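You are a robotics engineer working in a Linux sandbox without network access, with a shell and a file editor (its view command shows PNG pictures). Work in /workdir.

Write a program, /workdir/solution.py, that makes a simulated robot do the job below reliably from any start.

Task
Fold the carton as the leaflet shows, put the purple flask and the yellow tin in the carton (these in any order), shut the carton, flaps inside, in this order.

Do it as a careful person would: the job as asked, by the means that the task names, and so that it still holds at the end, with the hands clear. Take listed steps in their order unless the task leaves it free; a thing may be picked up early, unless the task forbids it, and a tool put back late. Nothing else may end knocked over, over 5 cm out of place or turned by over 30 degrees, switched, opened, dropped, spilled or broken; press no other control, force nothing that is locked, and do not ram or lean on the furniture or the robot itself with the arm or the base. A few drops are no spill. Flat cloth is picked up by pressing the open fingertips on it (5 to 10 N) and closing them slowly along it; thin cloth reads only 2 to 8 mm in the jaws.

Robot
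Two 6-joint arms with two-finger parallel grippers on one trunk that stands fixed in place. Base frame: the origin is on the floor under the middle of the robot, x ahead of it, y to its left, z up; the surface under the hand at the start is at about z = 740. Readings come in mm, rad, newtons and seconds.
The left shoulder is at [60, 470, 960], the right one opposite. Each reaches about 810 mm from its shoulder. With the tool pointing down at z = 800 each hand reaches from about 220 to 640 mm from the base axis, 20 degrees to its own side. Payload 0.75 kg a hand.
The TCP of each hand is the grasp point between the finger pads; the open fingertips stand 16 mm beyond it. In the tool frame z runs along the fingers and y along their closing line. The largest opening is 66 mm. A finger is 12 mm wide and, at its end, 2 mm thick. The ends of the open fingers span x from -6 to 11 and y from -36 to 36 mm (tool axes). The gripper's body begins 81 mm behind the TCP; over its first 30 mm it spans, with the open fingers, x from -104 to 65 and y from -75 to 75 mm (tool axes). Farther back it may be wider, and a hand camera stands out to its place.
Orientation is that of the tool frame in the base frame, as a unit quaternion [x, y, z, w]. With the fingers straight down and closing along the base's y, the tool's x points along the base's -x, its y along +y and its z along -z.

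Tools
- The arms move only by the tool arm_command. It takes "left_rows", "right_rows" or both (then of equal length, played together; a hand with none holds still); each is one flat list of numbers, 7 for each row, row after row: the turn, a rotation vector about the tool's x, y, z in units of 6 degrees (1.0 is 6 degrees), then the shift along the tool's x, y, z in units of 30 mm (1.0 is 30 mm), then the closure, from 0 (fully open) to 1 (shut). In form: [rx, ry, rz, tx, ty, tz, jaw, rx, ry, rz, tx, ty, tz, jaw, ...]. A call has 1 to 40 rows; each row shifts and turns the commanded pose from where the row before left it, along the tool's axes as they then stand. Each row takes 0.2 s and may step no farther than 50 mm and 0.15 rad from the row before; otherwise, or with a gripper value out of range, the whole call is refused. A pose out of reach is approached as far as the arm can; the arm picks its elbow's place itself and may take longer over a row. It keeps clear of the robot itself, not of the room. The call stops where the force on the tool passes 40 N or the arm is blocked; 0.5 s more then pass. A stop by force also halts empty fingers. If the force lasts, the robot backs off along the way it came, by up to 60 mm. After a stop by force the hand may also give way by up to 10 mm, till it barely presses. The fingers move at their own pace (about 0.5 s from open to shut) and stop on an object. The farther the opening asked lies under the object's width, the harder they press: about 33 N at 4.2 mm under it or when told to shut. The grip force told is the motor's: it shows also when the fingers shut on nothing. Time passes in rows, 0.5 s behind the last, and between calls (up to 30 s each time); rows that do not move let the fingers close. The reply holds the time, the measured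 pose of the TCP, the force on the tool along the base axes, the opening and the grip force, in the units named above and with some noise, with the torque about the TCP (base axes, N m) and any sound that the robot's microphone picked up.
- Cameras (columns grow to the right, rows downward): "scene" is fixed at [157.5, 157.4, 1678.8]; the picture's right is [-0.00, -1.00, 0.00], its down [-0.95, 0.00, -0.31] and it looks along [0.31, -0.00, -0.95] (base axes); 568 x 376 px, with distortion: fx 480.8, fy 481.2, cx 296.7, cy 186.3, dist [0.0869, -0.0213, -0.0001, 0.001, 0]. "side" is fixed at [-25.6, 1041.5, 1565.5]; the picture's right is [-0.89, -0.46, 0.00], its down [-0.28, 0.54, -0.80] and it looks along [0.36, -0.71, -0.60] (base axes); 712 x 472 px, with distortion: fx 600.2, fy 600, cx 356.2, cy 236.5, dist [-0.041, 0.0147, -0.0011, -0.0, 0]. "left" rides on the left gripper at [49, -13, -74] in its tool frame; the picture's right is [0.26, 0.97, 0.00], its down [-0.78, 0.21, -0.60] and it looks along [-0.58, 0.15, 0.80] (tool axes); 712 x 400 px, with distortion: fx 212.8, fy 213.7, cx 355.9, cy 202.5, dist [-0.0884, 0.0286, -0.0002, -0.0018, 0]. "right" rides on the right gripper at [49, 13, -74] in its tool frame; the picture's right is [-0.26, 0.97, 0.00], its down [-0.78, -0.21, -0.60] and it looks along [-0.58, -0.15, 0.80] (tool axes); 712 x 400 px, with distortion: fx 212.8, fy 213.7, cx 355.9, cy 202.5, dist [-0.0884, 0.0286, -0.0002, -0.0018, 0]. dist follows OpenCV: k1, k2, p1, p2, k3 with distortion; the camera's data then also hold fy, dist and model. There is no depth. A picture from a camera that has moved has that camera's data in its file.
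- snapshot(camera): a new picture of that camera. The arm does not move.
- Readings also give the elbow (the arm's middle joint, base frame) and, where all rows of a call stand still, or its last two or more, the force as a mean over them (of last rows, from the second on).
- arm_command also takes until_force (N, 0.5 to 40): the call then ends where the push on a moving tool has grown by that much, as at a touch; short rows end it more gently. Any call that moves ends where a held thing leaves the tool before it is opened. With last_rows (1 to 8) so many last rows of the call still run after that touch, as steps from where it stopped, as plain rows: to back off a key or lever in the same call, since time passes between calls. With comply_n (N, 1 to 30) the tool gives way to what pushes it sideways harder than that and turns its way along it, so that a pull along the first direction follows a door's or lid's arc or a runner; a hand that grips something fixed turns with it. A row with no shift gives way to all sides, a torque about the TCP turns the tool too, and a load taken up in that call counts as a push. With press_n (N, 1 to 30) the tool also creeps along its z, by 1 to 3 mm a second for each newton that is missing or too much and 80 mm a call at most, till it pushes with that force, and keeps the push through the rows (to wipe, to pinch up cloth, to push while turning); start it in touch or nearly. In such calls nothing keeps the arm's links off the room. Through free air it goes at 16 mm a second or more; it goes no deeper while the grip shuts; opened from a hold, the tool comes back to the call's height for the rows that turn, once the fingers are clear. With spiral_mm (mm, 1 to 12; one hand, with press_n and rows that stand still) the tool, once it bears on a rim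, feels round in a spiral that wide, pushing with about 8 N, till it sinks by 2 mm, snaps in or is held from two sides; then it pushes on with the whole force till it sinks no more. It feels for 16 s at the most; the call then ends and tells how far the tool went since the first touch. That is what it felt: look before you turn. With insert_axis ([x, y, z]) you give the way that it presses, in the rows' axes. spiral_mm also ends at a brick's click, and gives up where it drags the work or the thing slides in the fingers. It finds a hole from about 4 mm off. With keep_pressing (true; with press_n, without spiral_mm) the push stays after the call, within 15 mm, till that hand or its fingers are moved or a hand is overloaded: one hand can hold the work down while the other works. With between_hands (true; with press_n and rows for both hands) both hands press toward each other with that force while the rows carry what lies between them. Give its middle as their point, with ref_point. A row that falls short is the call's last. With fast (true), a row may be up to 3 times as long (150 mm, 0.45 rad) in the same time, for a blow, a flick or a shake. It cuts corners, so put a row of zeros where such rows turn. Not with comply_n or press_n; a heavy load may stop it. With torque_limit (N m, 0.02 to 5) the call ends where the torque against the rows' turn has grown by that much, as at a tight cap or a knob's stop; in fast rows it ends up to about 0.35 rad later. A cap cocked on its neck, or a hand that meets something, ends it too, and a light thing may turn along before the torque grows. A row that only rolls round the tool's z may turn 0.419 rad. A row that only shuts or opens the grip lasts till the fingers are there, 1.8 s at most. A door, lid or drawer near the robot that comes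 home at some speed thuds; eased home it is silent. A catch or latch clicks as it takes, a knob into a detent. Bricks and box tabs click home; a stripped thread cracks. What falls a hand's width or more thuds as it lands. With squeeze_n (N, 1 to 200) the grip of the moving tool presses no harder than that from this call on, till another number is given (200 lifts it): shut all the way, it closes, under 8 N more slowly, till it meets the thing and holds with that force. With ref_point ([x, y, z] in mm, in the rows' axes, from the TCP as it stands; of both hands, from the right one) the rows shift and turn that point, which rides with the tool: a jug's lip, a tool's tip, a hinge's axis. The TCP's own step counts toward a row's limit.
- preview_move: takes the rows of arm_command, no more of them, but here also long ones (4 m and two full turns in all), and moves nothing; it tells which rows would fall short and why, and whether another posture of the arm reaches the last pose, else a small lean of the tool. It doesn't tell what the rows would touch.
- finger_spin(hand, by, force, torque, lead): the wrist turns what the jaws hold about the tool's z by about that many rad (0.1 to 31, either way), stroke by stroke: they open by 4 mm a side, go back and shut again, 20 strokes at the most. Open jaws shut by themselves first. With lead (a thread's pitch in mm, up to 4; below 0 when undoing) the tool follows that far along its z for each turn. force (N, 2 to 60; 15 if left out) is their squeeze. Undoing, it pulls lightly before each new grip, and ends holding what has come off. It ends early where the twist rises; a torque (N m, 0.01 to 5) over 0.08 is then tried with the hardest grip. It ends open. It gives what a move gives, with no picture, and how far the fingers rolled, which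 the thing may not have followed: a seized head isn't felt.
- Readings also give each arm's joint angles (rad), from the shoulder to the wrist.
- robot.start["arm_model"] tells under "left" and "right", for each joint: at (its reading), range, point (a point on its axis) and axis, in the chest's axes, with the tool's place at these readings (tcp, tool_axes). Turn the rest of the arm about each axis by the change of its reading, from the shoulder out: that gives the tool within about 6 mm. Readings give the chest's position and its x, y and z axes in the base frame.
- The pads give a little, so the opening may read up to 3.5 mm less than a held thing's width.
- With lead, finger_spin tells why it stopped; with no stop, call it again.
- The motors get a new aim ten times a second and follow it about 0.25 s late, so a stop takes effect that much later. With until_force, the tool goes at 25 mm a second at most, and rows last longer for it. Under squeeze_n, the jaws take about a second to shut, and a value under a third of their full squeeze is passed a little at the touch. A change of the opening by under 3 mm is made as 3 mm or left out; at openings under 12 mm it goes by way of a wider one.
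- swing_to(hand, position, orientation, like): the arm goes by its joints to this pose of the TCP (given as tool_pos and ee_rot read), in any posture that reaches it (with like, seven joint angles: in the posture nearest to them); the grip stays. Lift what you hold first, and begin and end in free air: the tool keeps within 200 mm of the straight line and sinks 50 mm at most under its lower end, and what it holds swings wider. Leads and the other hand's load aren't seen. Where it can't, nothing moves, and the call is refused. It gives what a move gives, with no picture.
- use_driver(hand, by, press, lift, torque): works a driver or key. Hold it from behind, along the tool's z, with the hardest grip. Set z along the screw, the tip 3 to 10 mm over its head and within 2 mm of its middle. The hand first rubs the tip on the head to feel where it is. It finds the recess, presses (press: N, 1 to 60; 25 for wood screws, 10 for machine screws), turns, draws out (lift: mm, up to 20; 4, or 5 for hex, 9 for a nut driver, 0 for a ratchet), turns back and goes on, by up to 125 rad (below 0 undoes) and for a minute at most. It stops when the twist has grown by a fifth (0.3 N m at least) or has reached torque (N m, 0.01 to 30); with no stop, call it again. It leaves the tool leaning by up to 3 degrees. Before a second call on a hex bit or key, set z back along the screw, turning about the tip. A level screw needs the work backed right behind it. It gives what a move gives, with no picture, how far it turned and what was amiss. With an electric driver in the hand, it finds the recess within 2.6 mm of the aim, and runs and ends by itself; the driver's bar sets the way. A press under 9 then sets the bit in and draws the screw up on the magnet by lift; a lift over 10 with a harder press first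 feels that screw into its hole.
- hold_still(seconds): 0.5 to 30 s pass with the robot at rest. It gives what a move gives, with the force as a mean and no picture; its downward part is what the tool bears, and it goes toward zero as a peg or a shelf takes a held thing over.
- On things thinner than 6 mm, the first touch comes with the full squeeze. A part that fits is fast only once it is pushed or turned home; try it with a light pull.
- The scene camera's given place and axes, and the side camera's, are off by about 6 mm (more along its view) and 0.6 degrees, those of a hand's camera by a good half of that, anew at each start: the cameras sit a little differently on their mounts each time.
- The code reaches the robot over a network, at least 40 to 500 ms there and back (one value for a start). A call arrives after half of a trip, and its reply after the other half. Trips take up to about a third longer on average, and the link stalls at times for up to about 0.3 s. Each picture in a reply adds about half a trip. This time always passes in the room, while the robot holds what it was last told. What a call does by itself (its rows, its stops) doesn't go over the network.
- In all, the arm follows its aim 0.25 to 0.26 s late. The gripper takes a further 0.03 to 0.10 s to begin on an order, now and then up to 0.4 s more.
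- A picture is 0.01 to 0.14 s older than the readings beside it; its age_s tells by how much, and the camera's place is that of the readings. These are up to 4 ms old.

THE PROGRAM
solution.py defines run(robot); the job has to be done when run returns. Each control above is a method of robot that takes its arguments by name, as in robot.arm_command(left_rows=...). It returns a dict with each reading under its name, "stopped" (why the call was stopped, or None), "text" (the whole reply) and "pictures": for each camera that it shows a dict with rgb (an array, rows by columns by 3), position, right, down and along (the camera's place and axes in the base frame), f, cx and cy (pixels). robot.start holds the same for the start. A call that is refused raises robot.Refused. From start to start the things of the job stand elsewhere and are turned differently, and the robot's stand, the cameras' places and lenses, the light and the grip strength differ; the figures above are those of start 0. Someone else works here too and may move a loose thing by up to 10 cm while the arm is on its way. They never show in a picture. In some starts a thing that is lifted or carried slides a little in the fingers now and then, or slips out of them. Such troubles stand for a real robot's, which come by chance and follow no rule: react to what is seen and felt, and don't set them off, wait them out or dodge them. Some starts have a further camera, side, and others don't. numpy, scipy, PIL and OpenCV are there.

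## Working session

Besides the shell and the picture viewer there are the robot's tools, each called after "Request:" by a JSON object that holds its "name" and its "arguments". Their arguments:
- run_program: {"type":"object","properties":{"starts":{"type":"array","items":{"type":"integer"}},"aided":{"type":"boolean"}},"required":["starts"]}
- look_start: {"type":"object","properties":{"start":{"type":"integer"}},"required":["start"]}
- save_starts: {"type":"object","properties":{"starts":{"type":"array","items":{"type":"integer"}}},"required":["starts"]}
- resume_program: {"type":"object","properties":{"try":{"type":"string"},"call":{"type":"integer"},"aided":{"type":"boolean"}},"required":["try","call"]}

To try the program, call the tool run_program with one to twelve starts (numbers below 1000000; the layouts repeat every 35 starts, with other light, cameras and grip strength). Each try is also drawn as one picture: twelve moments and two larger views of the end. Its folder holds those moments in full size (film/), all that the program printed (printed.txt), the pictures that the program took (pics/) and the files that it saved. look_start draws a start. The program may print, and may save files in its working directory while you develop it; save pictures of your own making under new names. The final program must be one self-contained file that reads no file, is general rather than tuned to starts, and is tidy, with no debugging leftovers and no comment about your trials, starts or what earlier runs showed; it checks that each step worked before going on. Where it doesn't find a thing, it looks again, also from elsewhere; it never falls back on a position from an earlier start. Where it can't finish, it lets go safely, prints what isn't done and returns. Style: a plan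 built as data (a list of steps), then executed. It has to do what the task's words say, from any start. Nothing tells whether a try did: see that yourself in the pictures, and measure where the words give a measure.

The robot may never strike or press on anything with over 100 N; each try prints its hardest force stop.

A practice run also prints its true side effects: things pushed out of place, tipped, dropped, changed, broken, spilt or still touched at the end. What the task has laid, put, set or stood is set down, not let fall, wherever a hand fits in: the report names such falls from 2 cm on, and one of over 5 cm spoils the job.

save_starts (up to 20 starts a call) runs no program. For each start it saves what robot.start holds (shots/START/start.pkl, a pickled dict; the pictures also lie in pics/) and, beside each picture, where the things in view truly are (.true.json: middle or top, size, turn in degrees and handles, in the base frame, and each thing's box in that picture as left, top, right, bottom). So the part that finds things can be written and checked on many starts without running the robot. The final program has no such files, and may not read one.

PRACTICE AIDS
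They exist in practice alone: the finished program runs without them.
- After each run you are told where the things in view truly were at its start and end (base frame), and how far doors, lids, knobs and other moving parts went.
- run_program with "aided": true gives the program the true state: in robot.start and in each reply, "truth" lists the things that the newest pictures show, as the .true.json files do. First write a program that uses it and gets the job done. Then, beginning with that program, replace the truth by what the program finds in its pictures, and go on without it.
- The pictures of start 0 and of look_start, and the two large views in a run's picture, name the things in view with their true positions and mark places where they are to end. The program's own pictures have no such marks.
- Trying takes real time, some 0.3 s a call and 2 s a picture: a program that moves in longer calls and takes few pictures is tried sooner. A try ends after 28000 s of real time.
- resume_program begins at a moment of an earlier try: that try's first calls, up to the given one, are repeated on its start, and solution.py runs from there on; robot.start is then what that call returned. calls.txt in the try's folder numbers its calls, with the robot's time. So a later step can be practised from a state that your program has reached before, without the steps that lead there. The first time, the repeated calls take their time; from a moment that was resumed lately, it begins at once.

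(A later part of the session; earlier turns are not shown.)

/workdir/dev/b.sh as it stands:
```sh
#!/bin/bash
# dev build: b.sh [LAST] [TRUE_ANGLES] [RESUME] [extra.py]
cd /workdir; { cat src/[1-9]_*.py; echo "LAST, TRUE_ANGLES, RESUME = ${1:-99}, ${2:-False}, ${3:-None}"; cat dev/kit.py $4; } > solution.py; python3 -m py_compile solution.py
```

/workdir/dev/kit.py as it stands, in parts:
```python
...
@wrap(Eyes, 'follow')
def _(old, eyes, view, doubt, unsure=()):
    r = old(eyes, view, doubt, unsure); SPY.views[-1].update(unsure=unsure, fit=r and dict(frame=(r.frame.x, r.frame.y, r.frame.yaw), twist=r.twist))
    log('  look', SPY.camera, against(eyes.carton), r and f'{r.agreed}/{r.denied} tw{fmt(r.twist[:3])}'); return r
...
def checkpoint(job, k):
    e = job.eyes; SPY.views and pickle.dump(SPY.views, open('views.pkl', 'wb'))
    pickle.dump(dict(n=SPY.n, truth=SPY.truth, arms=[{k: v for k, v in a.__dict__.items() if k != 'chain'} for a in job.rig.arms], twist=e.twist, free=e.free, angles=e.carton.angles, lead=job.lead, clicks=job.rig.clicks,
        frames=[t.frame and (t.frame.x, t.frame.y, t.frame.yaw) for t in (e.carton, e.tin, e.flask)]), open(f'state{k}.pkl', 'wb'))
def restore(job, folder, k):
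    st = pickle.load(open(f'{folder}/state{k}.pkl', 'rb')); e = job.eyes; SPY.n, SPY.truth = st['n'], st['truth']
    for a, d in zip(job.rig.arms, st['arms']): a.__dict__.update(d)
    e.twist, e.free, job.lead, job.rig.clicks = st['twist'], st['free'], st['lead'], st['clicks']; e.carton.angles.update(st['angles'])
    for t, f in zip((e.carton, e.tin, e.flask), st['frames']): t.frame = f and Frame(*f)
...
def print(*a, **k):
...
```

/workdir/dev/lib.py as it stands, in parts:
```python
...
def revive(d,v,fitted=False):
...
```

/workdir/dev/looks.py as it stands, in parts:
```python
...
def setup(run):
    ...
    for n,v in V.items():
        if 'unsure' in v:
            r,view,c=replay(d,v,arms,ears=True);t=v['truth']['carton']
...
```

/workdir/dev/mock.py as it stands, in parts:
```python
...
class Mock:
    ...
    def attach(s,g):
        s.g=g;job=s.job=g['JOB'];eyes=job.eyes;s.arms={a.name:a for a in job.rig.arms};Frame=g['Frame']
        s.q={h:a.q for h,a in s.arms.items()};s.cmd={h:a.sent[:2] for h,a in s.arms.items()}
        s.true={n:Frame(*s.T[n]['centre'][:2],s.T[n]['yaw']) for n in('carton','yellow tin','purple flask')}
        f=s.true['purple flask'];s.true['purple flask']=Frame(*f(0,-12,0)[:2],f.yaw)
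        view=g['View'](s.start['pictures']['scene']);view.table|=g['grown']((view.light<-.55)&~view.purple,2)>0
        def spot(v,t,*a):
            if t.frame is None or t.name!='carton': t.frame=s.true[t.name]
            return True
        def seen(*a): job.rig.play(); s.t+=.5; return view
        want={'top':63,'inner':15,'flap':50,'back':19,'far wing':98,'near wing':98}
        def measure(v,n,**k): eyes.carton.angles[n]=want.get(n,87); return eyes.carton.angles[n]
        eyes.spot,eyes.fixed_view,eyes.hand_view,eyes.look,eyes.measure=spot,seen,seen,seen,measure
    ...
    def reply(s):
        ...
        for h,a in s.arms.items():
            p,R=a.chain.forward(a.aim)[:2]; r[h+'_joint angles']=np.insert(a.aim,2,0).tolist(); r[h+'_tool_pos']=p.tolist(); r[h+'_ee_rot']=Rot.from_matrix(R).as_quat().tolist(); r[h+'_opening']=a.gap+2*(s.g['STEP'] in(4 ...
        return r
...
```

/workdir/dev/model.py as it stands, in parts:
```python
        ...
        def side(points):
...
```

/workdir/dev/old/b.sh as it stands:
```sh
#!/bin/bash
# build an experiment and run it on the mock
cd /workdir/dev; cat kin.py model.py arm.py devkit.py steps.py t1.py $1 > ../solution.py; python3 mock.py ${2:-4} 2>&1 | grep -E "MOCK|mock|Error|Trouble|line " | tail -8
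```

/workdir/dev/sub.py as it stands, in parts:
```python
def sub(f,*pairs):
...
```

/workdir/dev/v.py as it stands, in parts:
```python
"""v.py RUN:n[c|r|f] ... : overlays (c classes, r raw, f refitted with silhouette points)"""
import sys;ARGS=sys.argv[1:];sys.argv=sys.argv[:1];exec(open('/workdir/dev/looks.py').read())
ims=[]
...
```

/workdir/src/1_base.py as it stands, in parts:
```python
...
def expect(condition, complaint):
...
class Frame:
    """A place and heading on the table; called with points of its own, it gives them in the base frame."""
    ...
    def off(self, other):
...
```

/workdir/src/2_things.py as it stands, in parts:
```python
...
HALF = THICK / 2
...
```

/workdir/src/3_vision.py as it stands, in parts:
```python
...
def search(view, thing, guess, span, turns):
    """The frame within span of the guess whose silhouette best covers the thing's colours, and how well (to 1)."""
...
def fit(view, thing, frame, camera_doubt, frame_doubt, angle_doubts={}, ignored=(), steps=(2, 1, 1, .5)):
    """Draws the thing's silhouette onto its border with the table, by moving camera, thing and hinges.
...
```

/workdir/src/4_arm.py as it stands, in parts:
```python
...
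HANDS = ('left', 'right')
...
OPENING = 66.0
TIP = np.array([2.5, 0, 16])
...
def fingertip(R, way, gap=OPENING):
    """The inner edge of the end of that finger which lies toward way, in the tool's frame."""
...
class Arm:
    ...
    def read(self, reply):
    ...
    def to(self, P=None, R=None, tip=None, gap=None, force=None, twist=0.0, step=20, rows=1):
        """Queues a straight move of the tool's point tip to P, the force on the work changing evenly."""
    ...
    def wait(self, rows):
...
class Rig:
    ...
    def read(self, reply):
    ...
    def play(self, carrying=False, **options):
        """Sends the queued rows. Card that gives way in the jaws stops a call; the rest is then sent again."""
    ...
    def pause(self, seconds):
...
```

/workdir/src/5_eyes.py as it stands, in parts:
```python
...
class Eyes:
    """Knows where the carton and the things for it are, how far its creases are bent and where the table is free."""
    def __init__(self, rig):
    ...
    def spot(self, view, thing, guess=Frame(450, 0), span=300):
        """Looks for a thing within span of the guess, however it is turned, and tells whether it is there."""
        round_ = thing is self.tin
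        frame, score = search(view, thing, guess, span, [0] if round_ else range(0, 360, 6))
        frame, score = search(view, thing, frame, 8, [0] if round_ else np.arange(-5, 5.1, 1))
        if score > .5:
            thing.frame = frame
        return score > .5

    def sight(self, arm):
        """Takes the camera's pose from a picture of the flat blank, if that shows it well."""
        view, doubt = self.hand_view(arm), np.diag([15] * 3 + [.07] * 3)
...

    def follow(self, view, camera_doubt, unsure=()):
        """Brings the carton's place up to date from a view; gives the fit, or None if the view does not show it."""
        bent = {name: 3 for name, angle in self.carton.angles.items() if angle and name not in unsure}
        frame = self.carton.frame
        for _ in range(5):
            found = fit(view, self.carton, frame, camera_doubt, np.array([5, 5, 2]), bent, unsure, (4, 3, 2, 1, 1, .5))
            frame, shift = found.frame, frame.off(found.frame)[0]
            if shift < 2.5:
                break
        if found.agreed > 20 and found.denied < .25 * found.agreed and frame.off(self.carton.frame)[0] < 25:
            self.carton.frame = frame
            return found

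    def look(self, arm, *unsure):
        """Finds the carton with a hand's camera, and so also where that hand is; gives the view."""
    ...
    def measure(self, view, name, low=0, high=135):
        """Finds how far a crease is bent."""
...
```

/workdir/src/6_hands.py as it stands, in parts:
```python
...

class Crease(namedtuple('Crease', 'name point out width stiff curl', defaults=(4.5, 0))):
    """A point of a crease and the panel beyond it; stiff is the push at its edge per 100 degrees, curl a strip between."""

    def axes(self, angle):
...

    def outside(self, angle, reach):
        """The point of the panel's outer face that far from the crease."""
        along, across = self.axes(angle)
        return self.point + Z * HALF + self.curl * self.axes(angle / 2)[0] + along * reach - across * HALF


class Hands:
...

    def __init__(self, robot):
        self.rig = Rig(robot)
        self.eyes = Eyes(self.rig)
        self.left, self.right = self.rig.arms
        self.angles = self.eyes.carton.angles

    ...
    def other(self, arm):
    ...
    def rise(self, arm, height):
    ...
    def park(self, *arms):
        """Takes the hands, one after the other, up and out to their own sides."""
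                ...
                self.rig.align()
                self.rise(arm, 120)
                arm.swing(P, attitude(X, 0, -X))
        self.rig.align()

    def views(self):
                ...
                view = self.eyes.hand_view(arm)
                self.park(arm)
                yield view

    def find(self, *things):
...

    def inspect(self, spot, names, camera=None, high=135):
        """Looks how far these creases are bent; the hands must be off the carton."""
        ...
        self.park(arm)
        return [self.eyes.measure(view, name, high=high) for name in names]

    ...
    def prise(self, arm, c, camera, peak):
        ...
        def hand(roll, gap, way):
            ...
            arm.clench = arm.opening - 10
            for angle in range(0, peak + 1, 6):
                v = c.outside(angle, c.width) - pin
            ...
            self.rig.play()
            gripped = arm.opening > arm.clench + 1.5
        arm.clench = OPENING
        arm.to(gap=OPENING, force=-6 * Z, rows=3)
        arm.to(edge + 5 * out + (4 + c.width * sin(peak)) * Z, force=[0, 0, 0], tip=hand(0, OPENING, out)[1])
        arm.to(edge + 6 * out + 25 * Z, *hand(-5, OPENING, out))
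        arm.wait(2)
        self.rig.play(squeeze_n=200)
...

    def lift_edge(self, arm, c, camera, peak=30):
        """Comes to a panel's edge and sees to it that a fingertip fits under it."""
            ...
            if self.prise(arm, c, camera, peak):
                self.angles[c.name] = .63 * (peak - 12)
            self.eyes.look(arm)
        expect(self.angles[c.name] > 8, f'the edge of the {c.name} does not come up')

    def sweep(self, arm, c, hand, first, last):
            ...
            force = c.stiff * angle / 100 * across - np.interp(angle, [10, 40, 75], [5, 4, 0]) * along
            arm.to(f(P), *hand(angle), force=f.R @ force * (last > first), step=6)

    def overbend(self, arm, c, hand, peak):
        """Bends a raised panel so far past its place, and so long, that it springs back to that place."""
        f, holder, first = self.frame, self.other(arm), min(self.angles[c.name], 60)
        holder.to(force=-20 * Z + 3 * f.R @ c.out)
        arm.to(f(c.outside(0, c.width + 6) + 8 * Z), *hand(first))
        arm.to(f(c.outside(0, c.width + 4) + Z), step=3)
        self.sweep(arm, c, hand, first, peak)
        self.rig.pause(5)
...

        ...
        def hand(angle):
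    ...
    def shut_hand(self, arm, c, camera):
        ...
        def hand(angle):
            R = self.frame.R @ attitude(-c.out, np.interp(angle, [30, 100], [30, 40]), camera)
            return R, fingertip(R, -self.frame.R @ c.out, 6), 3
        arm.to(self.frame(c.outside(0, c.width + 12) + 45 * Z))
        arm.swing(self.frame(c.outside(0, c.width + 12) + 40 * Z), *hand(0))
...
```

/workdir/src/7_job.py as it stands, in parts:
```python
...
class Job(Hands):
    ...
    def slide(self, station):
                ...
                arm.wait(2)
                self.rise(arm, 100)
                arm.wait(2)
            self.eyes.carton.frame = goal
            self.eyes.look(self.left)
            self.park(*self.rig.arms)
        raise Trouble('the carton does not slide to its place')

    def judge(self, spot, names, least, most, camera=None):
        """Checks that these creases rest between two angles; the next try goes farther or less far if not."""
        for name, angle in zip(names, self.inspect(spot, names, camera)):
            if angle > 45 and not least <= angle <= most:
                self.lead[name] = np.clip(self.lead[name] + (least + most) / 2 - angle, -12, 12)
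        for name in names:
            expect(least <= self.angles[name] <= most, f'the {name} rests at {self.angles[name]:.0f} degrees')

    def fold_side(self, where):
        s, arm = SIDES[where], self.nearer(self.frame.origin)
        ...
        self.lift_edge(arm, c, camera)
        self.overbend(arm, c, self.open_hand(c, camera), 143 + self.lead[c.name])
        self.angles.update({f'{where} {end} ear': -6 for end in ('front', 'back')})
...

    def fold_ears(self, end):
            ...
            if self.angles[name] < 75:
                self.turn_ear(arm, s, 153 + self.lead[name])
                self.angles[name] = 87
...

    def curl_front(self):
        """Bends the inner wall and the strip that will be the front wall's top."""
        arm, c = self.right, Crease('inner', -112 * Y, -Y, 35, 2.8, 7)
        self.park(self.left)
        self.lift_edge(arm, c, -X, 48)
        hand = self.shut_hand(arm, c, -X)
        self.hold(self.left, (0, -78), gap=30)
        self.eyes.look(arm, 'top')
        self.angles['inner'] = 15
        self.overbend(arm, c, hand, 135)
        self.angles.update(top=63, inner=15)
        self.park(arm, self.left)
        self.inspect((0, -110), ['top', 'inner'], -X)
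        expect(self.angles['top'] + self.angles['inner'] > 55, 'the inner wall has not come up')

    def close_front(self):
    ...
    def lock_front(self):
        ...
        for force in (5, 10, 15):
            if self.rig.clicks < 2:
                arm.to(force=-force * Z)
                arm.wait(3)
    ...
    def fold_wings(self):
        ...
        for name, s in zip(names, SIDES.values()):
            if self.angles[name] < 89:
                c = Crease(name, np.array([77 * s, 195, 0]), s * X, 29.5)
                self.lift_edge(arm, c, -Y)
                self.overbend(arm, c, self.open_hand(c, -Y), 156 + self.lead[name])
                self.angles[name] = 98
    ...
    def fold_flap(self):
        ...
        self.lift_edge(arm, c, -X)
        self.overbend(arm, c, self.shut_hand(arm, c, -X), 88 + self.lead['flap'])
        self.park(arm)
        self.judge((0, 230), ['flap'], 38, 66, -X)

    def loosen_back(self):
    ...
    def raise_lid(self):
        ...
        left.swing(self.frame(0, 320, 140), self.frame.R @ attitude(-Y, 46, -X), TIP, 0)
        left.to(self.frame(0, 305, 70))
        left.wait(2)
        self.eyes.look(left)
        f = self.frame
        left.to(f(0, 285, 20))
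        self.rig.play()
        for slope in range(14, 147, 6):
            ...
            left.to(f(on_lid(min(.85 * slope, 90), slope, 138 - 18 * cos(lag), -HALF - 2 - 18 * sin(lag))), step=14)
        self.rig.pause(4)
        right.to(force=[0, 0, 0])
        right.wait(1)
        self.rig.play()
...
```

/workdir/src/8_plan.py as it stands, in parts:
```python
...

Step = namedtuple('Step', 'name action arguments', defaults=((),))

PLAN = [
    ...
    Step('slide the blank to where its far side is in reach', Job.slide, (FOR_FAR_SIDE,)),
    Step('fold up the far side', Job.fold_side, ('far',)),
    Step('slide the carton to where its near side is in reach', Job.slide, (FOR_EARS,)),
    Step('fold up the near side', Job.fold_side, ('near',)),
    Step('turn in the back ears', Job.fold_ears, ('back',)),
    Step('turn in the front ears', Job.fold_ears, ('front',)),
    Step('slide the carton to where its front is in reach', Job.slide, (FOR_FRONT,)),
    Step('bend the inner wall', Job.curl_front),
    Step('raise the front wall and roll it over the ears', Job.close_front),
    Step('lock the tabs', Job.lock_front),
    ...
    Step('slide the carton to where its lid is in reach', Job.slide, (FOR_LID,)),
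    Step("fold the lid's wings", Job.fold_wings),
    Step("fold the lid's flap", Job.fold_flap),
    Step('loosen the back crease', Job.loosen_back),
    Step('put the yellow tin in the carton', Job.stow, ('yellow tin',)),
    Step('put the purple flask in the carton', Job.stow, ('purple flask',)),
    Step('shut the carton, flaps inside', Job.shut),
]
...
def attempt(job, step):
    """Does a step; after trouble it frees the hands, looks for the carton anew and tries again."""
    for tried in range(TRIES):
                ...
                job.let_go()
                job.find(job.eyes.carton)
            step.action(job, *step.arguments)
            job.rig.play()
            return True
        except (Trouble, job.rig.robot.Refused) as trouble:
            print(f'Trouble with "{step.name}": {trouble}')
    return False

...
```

```bash
cd /workdir && awk 'NR>242' runs/058_start17/log.txt | cut -c1-170; grep -n '^18[5-9]\|^19[0-2]\|^28[4-7]' runs/058_start17/calls.txt | cut -c1-220
```

```text
284 922s   l(-1 286 25) e(-1 -0 -0) F(-1 1 3) o65.7/66  flap=12 
285 922s   look left (361.6 -21.0 0.5) err(1.6 2.0 0.5) 54/0 tw(0.3 -0.1 0.6)
286 927s    ! arm_command stopped in row 20 (left hand): the force on the tool passed its limit at 40 N (the readings are from after the stop); the commanded pose is now 
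286 927s   l(0 284 5) e(0 31 -17) F(4 -37 30) o3.8/3 r(-3 129 3) e(-1 -2 -0) F(2 7 -22) o30.0/30   
286 927s   >> Trouble with "fold the lid's flap": a move was cut short: stopped in row 20 (left hand): the force on the tool passed its limit at 40 N (the readings are fr
289 930s   l(0 275 11) e(0 -9 6) F(-0 9 -4) o12.2/14 r(-3 130 4) e(-0 1 1) F(1 1 -1) o40.1/40  carton=361,-25,742,0,0 
291 937s   spot scene carton (360.2 -24.7 0.0) err(-0.8 0.3 0.0)
292 943s   r(-1 130 49) e(-1 0 -1) F(-0 -2 1) o30.0/30   
293 943s   look right (358.8 -23.8 0.3) err(-2.2 1.2 0.3) 87/1 tw(-0.1 -0.1 -0.6)
294 950s   l(-0 285 26) e(-0 -1 1) F(1 0 -2) o65.5/66 r(-2 130 3) e(-2 -0 -0) F(1 1 -20) o30.0/30   
295 950s   look left (360.6 -24.4 0.4) err(0.6 1.6 0.4) 56/0 tw(0.1 -0.0 0.6)
296 957s   l(2 253 24) e(2 1 1) F(-0 -5 -2) o2.1/3 r(-3 129 2) e(-2 -2 -1) F(2 8 -22) o30.0/30  carton=360,-28,742,0,0 flap=88 
297 963s   held flap=93
298 966s   l(-1 276 69) e(-1 1 -1) F(0 -1 1) o2.3/3 r(-3 129 2) e(-2 -2 -1) F(2 5 -23) o30.0/30  flap=52 
300 978s   l(1 230 135) e(1 0 -1) F(-1 1 2) o65.9/66   
301 978s   look left (362.2 -26.7 0.7) err(2.2 1.3 0.7) 80/0 tw(0.2 -0.3 0.7)
301 978s   measure flap 49.5 true 52
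302 982s STEP 17 loosen the back crease
303 988s   r(-3 -0 48) e(-3 -0 -2) F(2 1 1) o50.0/50   
304 988s   look right (360.3 -23.3 1.0) err(0.3 4.7 1.0) 94/0 tw(0.5 0.5 1.1)
305 994s   l(0 291 52) e(0 1 -0) F(-1 0 2) o26.0/26 r(0 0 4) e(0 0 1) F(-1 -2 -18) o50.0/50   
306 994s   look left (361.4 -25.1 0.6) err(1.4 1.9 0.6) 71/2 tw(-0.4 0.0 -0.1)
307 998s   l(1 268 23) e(1 3 2) F(4 -7 -6) o1.7/0   
308 1005s   l(0 160 174) e(0 1 2) F(1 2 2) o1.7/0  back=48 lid=11 
309 1008s   held 
310 1013s   l(1 236 108) e(1 2 -0) F(-0 -2 -0) o1.7/0  back=24 lid=3 flap=54 
311 1014s   l(1 236 108) e(1 2 0) F(-2 -0 1) o35.7/36  back=20 lid=0 flap=52 
313 1028s   l(1 120 135) e(1 -0 0) F(-1 1 1) o65.7/66   
314 1028s   look left (358.5 -26.9 0.5) err(-1.5 2.1 0.5) 28/0 tw(0.2 -0.1 0.2)
314 1028s   measure back 19.5 true 20
315 1033s STEP 18 put the yellow tin in the carton
316 1033s   spot scene carton (360.4 -27.2 0.0) err(0.4 1.8 0.0)
316 1033s   spot scene yellow tin (529.0 -3.5 0.0) err(2.0 1.5 0.0)
317 1038s   r(159 -13 78) e(0 -0 -0) F(-1 -1 1) o65.9/66   
318 1038s   spot right yellow tin (526.5 -3.0 0.0) err(-0.5 2.0 0.0)
319 1043s   r(165 24 13) e(-1 0 -0) F(-1 -1 1) o50.9/0   
320 1045s   r(139 -10 13) e(1 -1 -0) F(-2 -1 -0) o50.9/0  ytin=500,-39,753,1,0 
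322 1052s   spot scene yellow tin (502.0 -36.5 0.0) err(2.0 2.5 -0.0)
323 1056s   r(-0 1 135) e(-0 1 0) F(0 0 -1) o65.9/66   
324 1056s   look right (360.1 -26.4 0.2) err(0.1 2.6 0.2) 153/0 tw(0.1 0.1 1.3)
325 1065s   r(134 -34 84) e(-1 -1 -0) F(-1 -1 2) o65.9/66   
326 1065s   spot right yellow tin (499.5 -37.5 0.0) err(-0.5 1.5 -0.0)
327 1069s   r(139 -10 14) e(-0 2 0) F(-1 -1 0) o50.9/0   
328 1075s   r(-30 27 16) e(-3 0 1) F(0 -2 -1) o50.9/0  ytin=331,-2,756,16,0 
330 1085s   r(1 1 134) e(1 1 -1) F(-0 -1 0) o65.9/66   
331 1085s   look right (359.5 -26.4 0.1) err(0.5 2.6 0.1) 150/0 tw(0.0 0.3 1.5)
331 1085s   spot right yellow tin (329.5 3.6 0.1) err(-1.5 5.6 -0.0)
332 1090s STEP 19 put the purple flask in the carton
333 1090s   spot scene carton (360.4 -27.2 0.0) err(1.4 1.8 0.0)
333 1090s   spot scene purple flask (533.5 220.0 -84.0) err(1.4 2.5 -1.0)
334 1095s   r(-0 1 135) e(-0 1 -0) F(-0 -1 0) o65.9/66   
335 1095s   look right (360.1 -26.3 0.2) err(1.1 2.7 0.2) 148/0 tw(0.1 0.3 1.5)
336 1102s   l(152 244 85) e(1 0 0) F(-0 -0 -0) o65.7/66   
337 1102s   spot left purple flask (532.5 222.0 -80.0) err(0.4 4.5 3.0)
338 1106s   l(177 249 14) e(4 1 1) F(-4 1 2) o41.4/0   
339 1115s   l(30 -0 18) e(0 -0 3) F(1 -1 -4) o41.2/0  pflask=389,-35,756,177,0 
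341 1127s   r(-0 2 136) e(-0 2 1) F(-1 -1 0) o65.9/66  ytin=324,0,756,15,0 
342 1127s   look right (359.3 -26.3 0.1) err(0.3 2.7 0.1) 157/0 tw(-0.1 0.3 1.7)
342 1127s   spot right purple flask (390.8 -18.8 174.1) err(1.1 4.2 -2.9)
343 1131s STEP 20 shut the carton, flaps inside
344 1137s   r(-82 -59 60) e(-0 0 -1) F(-2 -5 6) o23.8/24   
345 1137s   look right (357.9 -24.5 0.6) err(-1.1 4.5 0.6) 225/0 tw(0.9 0.3 0.4)
346 1140s   r(-82 -22 19) e(-0 -0 -1) F(-2 -5 6) o23.8/24   
347 1143s   l(1 306 70) e(1 1 -0) F(-1 -0 -0) o0.0/0 r(-82 -22 19) e(-0 -0 -2) F(-2 -5 0) o1.9/0   
348 1143s   look left (371.0 -22.9 0.2) err(11.0 6.1 0.2) 235/33 tw(-0.5 -0.1 0.1)
349 1146s   l(1 286 19) e(1 1 -1) F(-0 -1 2) o0.0/0   
351 1156s   l(4 -23 111) e(4 1 2) F(-1 -0 -1) o0.0/0  nside=89 back=91 lid=53 
352 1160s   held carton=359,-30,741,0,0
353 1162s   r(-95 -24 19) e(-0 -0 -1) F(-3 -6 7) o1.7/0  ytin=326,0,757,14,0 
354 1164s   r(-95 -23 21) e(-0 1 1) F(-1 -3 3) o23.8/24   
355 1170s   l(2 -28 74) e(2 1 -3) F(-1 -0 -1) o0.0/0 r(-0 -141 95) e(-0 -1 -0) F(1 2 -1) o23.8/24  carton=361,-32,741,-1,0 pflask=391,-38,756,177,0 ytin=326,-2,756,14,0 l
356 1170s   look right (360.7 -31.5 -0.1) err(-0.3 0.5 0.9) 89/0 tw(0.5 0.3 0.8)
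357 1178s   l(2 78 30) e(2 3 -2) F(0 -3 -1) o0.0/0 r(1 -73 72) e(1 1 -0) F(-2 -4 4) o23.9/24  flap=58 
358 1180s   l(3 77 30) e(3 1 -2) F(-1 -4 2) o0.0/0 r(2 -63 62) e(2 -3 -2) F(-2 4 2) o24.5/24  carton=362,-36,742,0,0 pflask=392,-42,756,177,0 ytin=327,-6,756,15,0 back=85
359 1183s   r(2 -65 43) e(2 -2 -2) F(-3 1 3) o24.3/24  lid=88 flap=95 
360 1186s   l(2 78 28) e(2 3 -4) F(-3 2 4) o0.0/0 r(-1 -51 42) e(-1 -1 1) F(0 0 -8) o23.6/24  carton=360,-36,741,-1,0 pflask=390,-42,756,176,0 ytin=326,-5,756,13,0 lid=93
361 1190s   held back=87
363 1203s   held 
364 1207s   r(1 -19 135) e(1 1 0) F(-1 -2 1) o65.7/66   
365 1207s   look right (361.0 -33.0 -0.8) err(0.0 2.0 0.2) 145/0 tw(0.2 0.4 1.2)
365 1207s   measure lid 90.0 true 93
366 1211s   >> ok to 21
367 1211s   >> END carton=361,-35,741,-1,0 pflask=391,-41,756,176,0 ytin=326,-4,756,13,0 nfear=90 nside=89 fbear=89 back=87 fwing=99 top=83 inner=96 front=89 lid=93 fside
185:185 606.7 s arm_command
186:186 606.9 s snapshot
187:187 610.2 s arm_command
188:188 610.4 s snapshot
189:189 613.0 s arm_command
190:190 614.0 s swing_to
191:191 614.9 s swing_to
192:192 616.4 s arm_command
284:284 921.6 s arm_command
285:285 921.8 s snapshot
286:286 926.8 s arm_command
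287:287 927.8 s swing_to
```

```bash
cd /workdir && cp -r src src_058 && grep -h "top=" runs/05[0-8]*/log.txt | grep -o "top=[0-9-]* inner=[0-9-]*" | tr '\n' ';' | cut -c1-900; echo; cat dev/sub.py; grep -h "PEAK" runs/05[5-8]*/log.txt | grep -o "PEAK[0-9]*" | sort | uniq -c; grep -h "passed its limit" runs/05[5-8]*/log.txt | grep -v Trouble | cut -c1-130
```

```text
top=32 inner=15;top=12 inner=-1;top=109 inner=10;top=65 inner=2;top=95 inner=49;top=98 inner=51;top=93 inner=65;top=75 inner=94;top=80 inner=100;top=82 inner=97;top=83 inner=96;

def sub(f,*pairs):
    f='/workdir/'+f; s=open(f).read()
    for a,b in zip(pairs[::2],pairs[1::2]):
        assert a in s,a
        s=s.replace(a,b)
    open(f,'w').write(s)
      7 PEAK30
      5 PEAK31
      4 PEAK32
      4 PEAK33
      1 PEAK35
      2 PEAK39
94 267s    ! arm_command stopped in row 4 (right hand): the force on the tool passed its limit at 40 N (the readings are from afte
103 300s    ! arm_command stopped in row 2 (left hand): the force on the tool passed its limit at 43 N (the readings are from afte
189 613s    ! arm_command stopped in row 8 (right hand): the force on the tool passed its limit at 40 N (the readings are from aft
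286 927s    ! arm_command stopped in row 20 (left hand): the force on the tool passed its limit at 40 N (the readings are from aft
```

```bash
cd /workdir && cat > tmp/e1.py <<'EOF'
exec(open('dev/sub.py').read())
sub('src/5_eyes.py',
'''        if score > .5:
            thing.frame = frame
        return score > .5
''','''        if score > .5:
            thing.frame = frame
            if thing is self.carton:
                self.follow(view, np.zeros((6, 6)), steps=(1, 1, .5, .5))
        return score > .5
''',
'''    def follow(self, view, camera_doubt, unsure=()):''','''    def follow(self, view, camera_doubt, unsure=(), steps=(4, 3, 2, 1, 1, .5)):''',
'''        frame = self.carton.frame
        for _ in range(5):
            found = fit(view, self.carton, frame, camera_doubt, np.array([5, 5, 2]), bent, unsure, (4, 3, 2, 1, 1, .5))
            frame, shift = found.frame, frame.off(found.frame)[0]
            if shift < 2.5:
                break
        if found.agreed > 20 and found.denied < .25 * found.agreed and frame.off(self.carton.frame)[0] < 25:
            self.carton.frame = frame
            return found
''','''        found = fit(view, self.carton, self.carton.frame, camera_doubt, np.array([4, 4, 1.5]), bent, unsure, steps)
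        if found.agreed > 15 and found.denied < .3 * found.agreed and found.frame.off(self.carton.frame)[0] < 12:
            self.carton.frame = found.frame
            return found
''')
sub('src/6_hands.py',
'''class Crease(namedtuple('Crease', 'name point out width stiff curl', defaults=(4.5, 0))):
    """A point of a crease and the panel beyond it; stiff is the push at its edge per 100 degrees, curl a strip between."""
''','''class Crease(namedtuple('Crease', 'name point out width stiff', defaults=(4.5,))):
    """A point of a crease and the panel beyond it; stiff is the push at its edge per 100 degrees."""
''',
'''self.point + Z * HALF + self.curl * self.axes(angle / 2)[0] + along''','''self.point + Z * HALF + along''',
'''    def inspect(self, spot, names, camera=None, high=135):''','''    def inspect(self, spot, names, camera=None):''',
'''self.eyes.measure(view, name, high=high)''','''self.eyes.measure(view, name)''',
'''            gripped = arm.opening > arm.clench + 1.5
        arm.clench = OPENING
        arm.to(gap=OPENING, force=-6 * Z, rows=3)
''','''            gripped = arm.opening > arm.clench + 1.5
        arm.to(force=-6 * Z)
        arm.wait(1)
        arm.clench = OPENING
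        arm.to(gap=OPENING, rows=4)
''',
'''            for angle in range(0, peak + 1, 6):''','''            for angle in np.linspace(0, peak, peak // 6 + 1):''',
'''                self.angles[c.name] = .63 * (peak - 12)
            self.eyes.look(arm)
''','''                self.angles[c.name] = 12
            self.eyes.look(arm)
''',
'''        arm.to(f(c.outside(0, c.width + 4) + Z), step=3)
''','''        arm.to(f(c.outside(0, c.width + 4) + Z), step=2)
''',
'''            arm.to(f(P), *hand(angle), force=f.R @ force * (last > first), step=6)
''','''            arm.to(f(P), *hand(angle), force=f.R @ force * (last > first), step=6, rows=6 if angle == first < last else 1)
''',
'''        f, holder, first = self.frame, self.other(arm), min(self.angles[c.name], 60)
''','''        f, holder, first = self.frame, self.other(arm), min(self.angles[c.name], 60)
        peak += 8 * (first > 30)
''',
'''            return R, fingertip(R, -self.frame.R @ c.out, 6), 3
''','''            return R, TIP, 0
''')
sub('src/7_job.py',
'''    def __init__(self, robot):
        super().__init__(robot)
        self.lead = dict.fromkeys(self.angles, 0.0)

''','',
'''                self.rise(arm, 100)
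                arm.wait(2)
            self.eyes.carton.frame = goal
            self.eyes.look(self.left)
            self.park(*self.rig.arms)
''','''                self.rise(arm, 120)
            self.find(self.eyes.carton)
''',
'''    def judge(self, spot, names, least, most, camera=None):
        """Checks that these creases rest between two angles; the next try goes farther or less far if not."""
        for name, angle in zip(names, self.inspect(spot, names, camera)):
            if angle > 45 and not least <= angle <= most:
                self.lead[name] = np.clip(self.lead[name] + (least + most) / 2 - angle, -12, 12)
        for name in names:
            expect(least <= self.angles[name] <= most, f'the {name} rests at {self.angles[name]:.0f} degrees')

''','''    def shortfall(self, outcome):
        """Looks at the creases that a step has to bend, and names those that rest short of their angle."""
        angles = self.inspect(outcome.spot, outcome.names, outcome.camera)
        return ', '.join(f'the {name} rests at {angle:.0f} degrees'
                         for name, angle in zip(outcome.names, angles) if angle < outcome.least)

''',
'''143 + self.lead[c.name])''','''143)''',
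'''        self.park(arm)
        self.judge((0, 0), [c.name], 77, 100)
''','''        self.park(arm)
''',
'''153 + self.lead[name])''','''153 + 6 * (self.angles[name] > 45))''',
'''        self.park(arm)
        self.judge((0, 71 * arm.side), names, 75, 102)
''','''        self.park(arm)
''',
'''Crease('inner', -112 * Y, -Y, 35, 2.8, 7)''','''Crease('top', -112 * Y, -Y, 42, 3.2)''',
'''self.lift_edge(arm, c, -X, 48)''','''self.lift_edge(arm, c, -X, 45)''',
'''        self.eyes.look(arm, 'top')
        self.angles['inner'] = 15
        self.overbend(arm, c, hand, 135)
        self.angles.update(top=63, inner=15)
        self.park(arm, self.left)
        self.inspect((0, -110), ['top', 'inner'], -X)
        expect(self.angles['top'] + self.angles['inner'] > 55, 'the inner wall has not come up')
''','''        self.overbend(arm, c, hand, 120)
        self.park(arm, self.left)
''',
'''        self.park(arm, self.left)
        self.judge((0, -60), ['front'], 78, 100, -X)
''','''        self.park(arm, self.left)
''',
'''            if self.rig.clicks < 2:
''','''            if force < 15 or self.rig.clicks < 2:
''',
'''            if self.angles[name] < 89:''','''            if self.angles[name] < 86:''',
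'''156 + self.lead[name])''','''159)''',
'''        self.park(arm)
        self.judge((0, 190), names, 89, 125)
''','''        self.park(arm)
''',
'''88 + self.lead['flap'])
        self.park(arm)
        self.judge((0, 230), ['flap'], 38, 66, -X)
''','''88)
        self.park(arm)
''',
'''        self.park(arm)
        self.judge((0, 120), ['back'], 12, 35, -X)
''','''        self.park(arm)
''',
'''        left.to(self.frame(0, 305, 70))
        left.wait(2)
        self.eyes.look(left)
        f = self.frame
''','''        f = self.frame
        left.to(f(0, 305, 70))
''',
'''        self.rig.pause(4)
        self.judge((0, -20), ['lid'], 86, 100)
''','''        self.rig.pause(4)
''')
sub('src/8_plan.py',
'''Step = namedtuple('Step', 'name action arguments', defaults=((),))
''','''Step = namedtuple('Step', 'name action arguments outcome', defaults=((), None))

# The creases that must rest at the least angle after a step, and from where they are seen: over a spot, the camera on a side.
Outcome = namedtuple('Outcome', 'names least spot camera', defaults=(None,))
''',
"""('far',)),""","""('far',), Outcome(['far side'], 75, (0, 0))),""",
"""('near',)),""","""('near',), Outcome(['near side'], 75, (0, 0))),""",
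"""('back',)),""","""('back',), Outcome(['far back ear', 'near back ear'], 75, (0, 71))),""",
"""('front',)),""","""('front',), Outcome(['far front ear', 'near front ear'], 75, (0, -71))),""",
"""Job.curl_front),""","""Job.curl_front, (), Outcome(['top'], 45, (0, -110), -X)),""",
"""Job.close_front),""","""Job.close_front, (), Outcome(['front'], 78, (0, -60), -X)),""",
"""Job.fold_wings),""","""Job.fold_wings, (), Outcome(['far wing', 'near wing'], 86, (0, 190))),""",
"""Job.fold_flap),""","""Job.fold_flap, (), Outcome(['flap'], 38, (0, 230), -X)),""",
"""Job.loosen_back),""","""Job.loosen_back, (), Outcome(['back'], 12, (0, 120), -X)),""",
"""Job.shut),""","""Job.shut, (), Outcome(['lid'], 85, (0, -20))),""",
'''    """Does a step; after trouble it frees the hands, looks for the carton anew and tries again."""''',
'''    """Does a step and checks it; after trouble it frees the hands, looks at the work anew and tries again."""''',
'''                job.find(job.eyes.carton)
            step.action(job, *step.arguments)
            job.rig.play()
''','''                job.find(job.eyes.carton)
            if not (tried and step.outcome) or job.shortfall(step.outcome):
                step.action(job, *step.arguments)
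                shortfall = step.outcome and job.shortfall(step.outcome)
                expect(not shortfall, shortfall)
            job.rig.play()
''')
sub('dev/kit.py',' lead=job.lead,','','e.twist, e.free, job.lead, job.rig.clicks = st[\'twist\'], st[\'free\'], st[\'lead\'], st[\'clicks\']','e.twist, e.free, job.rig.clicks = st[\'twist\'], st[\'free\'], st[\'clicks\']',
'''def _(old, eyes, view, doubt, unsure=()):
    r = old(eyes, view, doubt, unsure);''','''def _(old, eyes, view, doubt, unsure=(), **k):
    r = old(eyes, view, doubt, unsure, **k);''')
sub('dev/mock.py',"a.gap+2*(","a.gap+3*(","want={'top':63,'inner':15,","want={'top':65,'inner':2,")
sub('dev/looks.py',"if 'unsure' in v:","if 'unsure' in v and v['camera'] in HANDS:")
EOF
python3 tmp/e1.py && dev/b.sh 99 False && E=1 python3 dev/looks.py 058_start17 058_start3 058_start4 058_start9
```

```text
058_start17 54l:78/0(1,-0,0.6) 56r:94/2(-1,2,0.4) 59l:86/0(-9,-1,-1.3) 62l:70/0(-1,1,0.2) 64r:119/0(-1,2,0.3) 66l:73/0(-3,0,-0.5) 69r:123/0(-1,-1,0.6) 71l:121/0(-1,1,0.6) 78l:120/0(-1,3,0.1) 84l:43/0(-0,2,0.3) 87l:58/10(-0,2,0.4) 89r:88/0(-2,2,0.5) 91l:132/3(1,0,0.3) 94r:136/0(-0,0,0.2) 96l:105/0(-0,1,0.0) 111r:104/0(-2,-6,0.1) 113l:90/6(-3,-12,0.1) 121r:105/0(-3,-5,0.9) 123l:95/0(-2,-0,0.0) 132l:100/0(-1,3,0.2) 138l:87/0(1,2,0.3) 141r:104/0(1,1,0.5) 143l:97/0(0,2,0.6) 147l:91/0(1,2,0.6) 152l:155/0(1,2,0.4) 155l:69/1(1,3,0.4) 157r:76/0(0,-1,0.7) 161r:72/0(-2,-2,-0.1) 166r:188/0(-1,3,-0.2) 169l:68/1(0,2,0.1) 171r:92/0(-1,1,0.2) 173l:59/8(-3,1,0.6) 176r:66/0(-1,-0,0.5) 184r:57/1(-0,-1,-0.0) 186l:48/3(1,2,-0.1) 188r:21/0(1,2,-0.3) 196r:63/0(-0,-0,0.2) 198l:50/0(0,0,0.4) 200r:24/0(-1,0,0.7) 206r:72/0(2,0,0.1) 209l:39/0(2,1,-0.4) 211r:194/1(0,1,0.1) 231r:57/0(-1,-1,-0.1) 234r:183/5(-0,3,-0.1) 238l:37/1(2,1,1.2) 240r:37/5(-0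,1,0.7) 243l:85/0(1,2,0.4) 246r:102/1(-2,-0,0.1) 248l:85/0(-0,2,0.5) 255l:82/0(-1,3,0.6) 260l:53/0(-2,1,-0.6) 266l:54/0(-2,0,-0.1) 272l:82/0(0,-0,0.5) 275r:90/0(-1,1,0.3) 277l:57/0(-1,2,0.2) 285l:54/0(1,2,0.5) 293r:86/0(-3,1,0.1) 295l:56/0(0,2,0.3) 301l:79/0(1,2,0.4) 304r:98/1(0,3,0.8) 306l:72/2(1,2,0.5) 314l:32/0(-0,3,0.4) 324r:153/0(0,2,0.2) 331r:150/0(1,3,0.1) 335r:150/0(1,3,0.2) 342r:152/1(0,3,0.1) 345r:224/0(-1,4,0.5) 348l:233/31(-0,5,0.4) 356r:86/1(5,3,0.8) 365r:134/0(-0,2,0.2)
058_start3 67l:76/0(-0,-5,-0.0) 69r:133/0(-1,-2,-0.5) 71l:113/0(-0,-6,0.1) 74l:84/0(0,-8,0.2) 76r:99/0(0,-6,0.3) 83r:98/0(1,-6,-0.4) 89r:111/0(-0,-4,0.2) 92l:63/0(0,-4,0.6) 94r:126/0(-1,-2,0.2) 96l:114/0(1,-4,-0.1) 99l:86/1(0,-6,0.1) 101r:70/0(-0,-7,-0.1) 110r:65/0(-0,-8,-0.2) 116r:123/0(-1,-7,-0.1) 119r:103/0(-1,-7,-0.7) 121l:102/0(-0,-3,-0.1) 125l:76/0(0,-4,-0.3) 130r:125/0(-0,-5,-0.2) 133l:64/0(-0,-3,-0.4) 135r:83/0(0,-5,-0.0) 139r:80/0(-2,-6,-0.0) 144r:177/0(-1,-2,-0.4) 147l:60/0(-0,-3,0.0) 149r:115/10(-1,-3,-0.3) 151l:95/0(-4,-4,-0.8) 154r:71/0(-1,-5,-0.5) 162r:63/0(-0,-6,-0.1) 164l:58/0(1,-5,-0.1) 166r:NONE 173r:66/0(-1,-5,-0.2) 175l:64/0(-0,-5,-0.2) 177r:NONE 184r:71/0(0,-5,0.0) 186l:62/0(1,-5,-0.1) 188r:NONE 195r:67/0(-0,-6,-0.4) 197l:62/0(0,-5,-0.4) 199r:19/0(1,-5,0.3)
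058_start4 61l:111/0(5,-5,0.5) 63r:105/0(3,-5,-1.1) 65l:144/1(1,-7,-0.4) 68l:135/0(3,-7,0.3) 70r:98/0(3,-7,0.2) 77r:96/0(3,-7,-0.5) 83r:105/0(3,-6,-0.6) 86l:110/2(3,-5,-0.5) 88r:112/0(4,-4,-1.0) 90l:140/3(4,-6,-0.1) 93l:90/0(3,-6,0.1) 95r:70/0(3,-7,0.2) 104r:69/0(3,-6,0.2) 110r:56/0(3,-6,-0.0) 113r:48/0(3,-5,0.0) 115l:103/0(3,-4,0.0) 119l:93/1(3,-5,-0.3) 124l:156/0(3,-5,-0.2) 127l:58/0(3,-4,-0.5) 129r:76/0(3,-6,0.1) 133r:62/0(2,-7,0.1) 138r:172/0(2,-4,-0.2) 141r:50/0(1,-6,-0.3) 149r:39/1(3,-6,-0.5) 151l:64/0(2,-5,-0.1) 153r:16/2(4,-5,0.7) 160r:56/1(2,-7,-0.1) 162l:63/0(2,-6,0.1) 164r:NONE 171r:55/1(2,-6,-0.2) 173l:66/0(2,-5,0.0) 175r:NONE 182r:62/1(2,-6,-0.1) 184l:62/0(2,-5,-0.0) 186r:16/2(3,-7,0.4)
058_start9 60l:99/0(-5,-1,-0.2) 62r:143/2(-6,-0,-0.5) 65l:83/8(-11,1,-0.4) 68r:120/0(-8,1,-0.7) 70l:119/0(-7,1,-0.6) 77l:111/0(-7,0,-0.5) 83l:49/0(-7,-2,0.1) 86l:53/2(-5,-1,0.4) 88r:75/0(-6,-1,0.3) 90l:119/0(-5,-0,0.3) 93r:139/7(-7,-0,-0.1) 95l:123/0(-7,-1,0.2) 103l:121/0(-6,-1,0.2) 109l:89/0(-7,-3,0.3) 112r:102/23(-7,-3,0.1) 114l:97/0(-7,-0,0.4) 118l:71/0(-5,1,0.2) 123l:153/0(-6,-1,0.1) 126l:59/0(-5,-1,-0.1) 128r:68/0(-6,-2,0.6) 132r:74/0(-8,-3,0.9) 137r:183/0(-6,1,0.5) 140l:81/1(-5,0,0.7) 142r:105/0(-6,-0,0.8) 144l:85/9(-8,-0,-0.4) 147r:65/0(-6,-1,-0.2) 155r:61/0(-6,-2,-0.1) 157l:61/0(-5,-2,0.1) 159r:NONE 166r:56/0(-6,-2,0.3) 168l:61/2(-5,-1,0.1) 170r:NONE 177r:59/0(-6,-2,-0.5) 179l:64/2(-5,-2,-0.5) 181r:NONE 188r:60/0(-6,-2,-0.2) 190l:59/0(-5,-2,-0.3) 192r:NONE
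```

```bash
cd /workdir && cat > tmp/t1.py <<'EOF'
import sys;sys.argv=sys.argv[:1];exec(open('/workdir/dev/looks.py').read())
for run in ('058_start17','058_start3','058_start4','058_start9'):
    d,V,arms=setup(run);out=[]
    for n,v in V.items():
        if v['camera']=='scene' and v['step']>1:
            view,c=revive(d,v);e=Eyes(None);e.carton=c;t=v['truth']['carton'];t0=time.time()
            fr,sc=search(view,c,Frame(450,0),300,range(0,360,6));fr,sc=search(view,c,fr,8,np.arange(-5,5.1,1));c.frame=fr
            r=e.follow(view,np.zeros((6,6)),steps=(1,1,.5,.5))
            E=lambda f:'(%.1f,%.1f,%.1f)'%(f.x-t['centre'][0],f.y-t['centre'][1],f.yaw-t['yaw'])
            out.append(f"{n}:{sc:.2f}{E(fr)}->"+(f"{E(r.frame)}{r.agreed}/{r.denied}" if r else 'NONE'))
    print(run,*out,'%.1fs'%(time.time()-t0))
EOF
python3 tmp/t1.py; python3 dev/mock.py 0 17 5 2>&1 | cut -c1-400
```

```text
058_start17 52:0.83(1.1,0.7,1.0)->(1.0,0.1,0.6)218/0 109:0.98(0.9,-1.6,0.0)->(2.1,0.4,0.3)281/0 119:0.98(0.9,0.4,1.0)->(1.4,0.2,0.9)283/0 194:0.83(2.5,0.2,1.0)->(1.1,-0.1,0.5)229/0 236:0.82(2.5,0.0,1.0)->(2.0,-0.1,0.5)282/0 291:0.97(-0.8,0.3,0.0)->(0.6,-0.2,0.4)501/1 316:0.97(0.4,1.8,0.0)->(1.3,-0.8,0.1)501/0 322:0.96(0.4,1.8,0.0)->(1.0,-0.6,0.1)500/0 333:0.97(1.4,1.8,1.0)->(0.9,-0.5,0.1)510/2 367:0.94(-1.8,0.6,180.0)->(-3.8,1.0,180.2)457/3 0.7s
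058_start3 53:0.88(-0.6,-7.4,-1.0)->(0.2,-5.2,-0.4)250/0 59:0.88(-0.6,-7.4,-1.0)->(0.2,-5.2,-0.4)251/0 65:0.88(-0.6,-7.4,-1.0)->(0.2,-5.2,-0.4)253/0 171:0.97(-0.9,-5.4,-1.0)->(-0.6,-5.5,0.1)307/0 182:0.97(0.1,-6.4,0.0)->(0.2,-5.5,0.0)301/1 193:0.97(0.1,-5.6,-1.0)->(-0.3,-5.9,-0.3)299/0 202:0.97(0.1,-6.6,-1.0)->(-0.3,-5.6,-0.6)291/0 0.5s
058_start4 53:0.99(4.9,-5.6,1.0)->(3.7,-5.5,0.2)288/0 59:0.99(4.9,-5.6,1.0)->(3.8,-5.5,0.2)288/0 158:0.98(1.3,-8.4,0.0)->(2.2,-6.3,-0.3)363/0 169:0.98(1.3,-9.4,0.0)->(1.8,-5.9,-0.4)359/0 180:0.99(2.3,-7.6,0.0)->(2.0,-6.0,-0.5)365/0 189:0.99(3.3,-5.8,0.0)->(2.4,-5.8,-0.7)357/0 0.5s
058_start9 52:0.97(-6.1,-0.8,0.0)->(-5.3,-1.2,-0.3)286/0 58:0.98(-6.1,-0.8,0.0)->(-5.3,-1.2,-0.3)286/0 164:0.81(-4.6,-5.8,1.0)->(-5.8,-2.5,0.4)244/0 175:0.80(-3.6,-2.9,0.0)->(-5.5,-2.3,-0.2)234/0 186:0.80(-6.4,-3.9,0.0)->(-5.2,-2.1,-0.1)223/1 195:0.80(-6.4,-3.9,0.0)->(-5.4,-1.8,0.0)223/1 0.4s
0 649s C1(420,178) yR18(538,-92) Trouble with "slide the blank to where its far side is in reach": the carton does not slide to its place FAILED 3 slide the blank to where its far side is in reach |
17 619s C1(344,109) Trouble with "slide the blank to where its far side is in reach": the carton does not slide to its place FAILED 3 slide the blank to where its far side is in reach | 1:q5 l=24
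5 603s C1(318,-2) yR12(538,-172) Trouble with "slide the blank to where its far side is in reach": the carton does not slide to its place FAILED 3 slide the blank to where its far side is in reach |
```

```bash
cd /workdir && cat > tmp/e2.py <<'EOF'
exec(open('dev/sub.py').read())
sub('src/5_eyes.py',
'''        """Looks for a thing within span of the guess, however it is turned, and tells whether it is there."""
        round_ = thing is self.tin
        frame, score = search(view, thing, guess, span, [0] if round_ else range(0, 360, 6))
        frame, score = search(view, thing, frame, 8, [0] if round_ else np.arange(-5, 5.1, 1))
''','''        """Looks for a thing within span of the guess and tells whether it is there."""
        turns, fine = ([0], [0]) if thing is self.tin else (range(0, 360, 6), range(-5, 6))
        if thing is self.carton and thing.frame:
            turns = thing.frame.yaw - guess.yaw + np.arange(-72, 73, 6)
        frame, score = search(view, thing, search(view, thing, guess, span, turns)[0], 8, fine)
''')
sub('src/7_job.py','''                self.rise(arm, 120)
            self.find(self.eyes.carton)
''','''                self.rise(arm, 120)
            self.eyes.carton.frame = goal
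            self.find(self.eyes.carton)
''')
EOF
python3 tmp/e2.py; dev/b.sh 99 False; python3 dev/mock.py 0 17 5 2>&1 | cut -c1-400
```

```text
0 991s C1(420,178) yR18(538,-92) C3(310,176) C5(370,80) C9(370,-4) yR12(343,23) pL42(570,152) pL18(400,-4) | 6:hands=16 6:platform l=12 15:hands=10 20:hands=14
17 993s C1(344,109) C3(310,108) C5(370,76) C9(286,44) C14(362,-20) yR24(335,7) pL18(392,-20) | 1:q5 l=24 6:hands=16 6:platform l=12 11:jump r=-32 15:hands=9 20:hands=15
5 1026s C1(318,-2) yR12(538,-172) C3(310,-44) C5(370,-44) C9(290,-16) C14(362,-20) yR12(335,7) pR48(486,-20) pR24(392,-20) | 6:hands=17 6:platform r=11 11:jump r=-31 15:hands=9 20:hands=15
```

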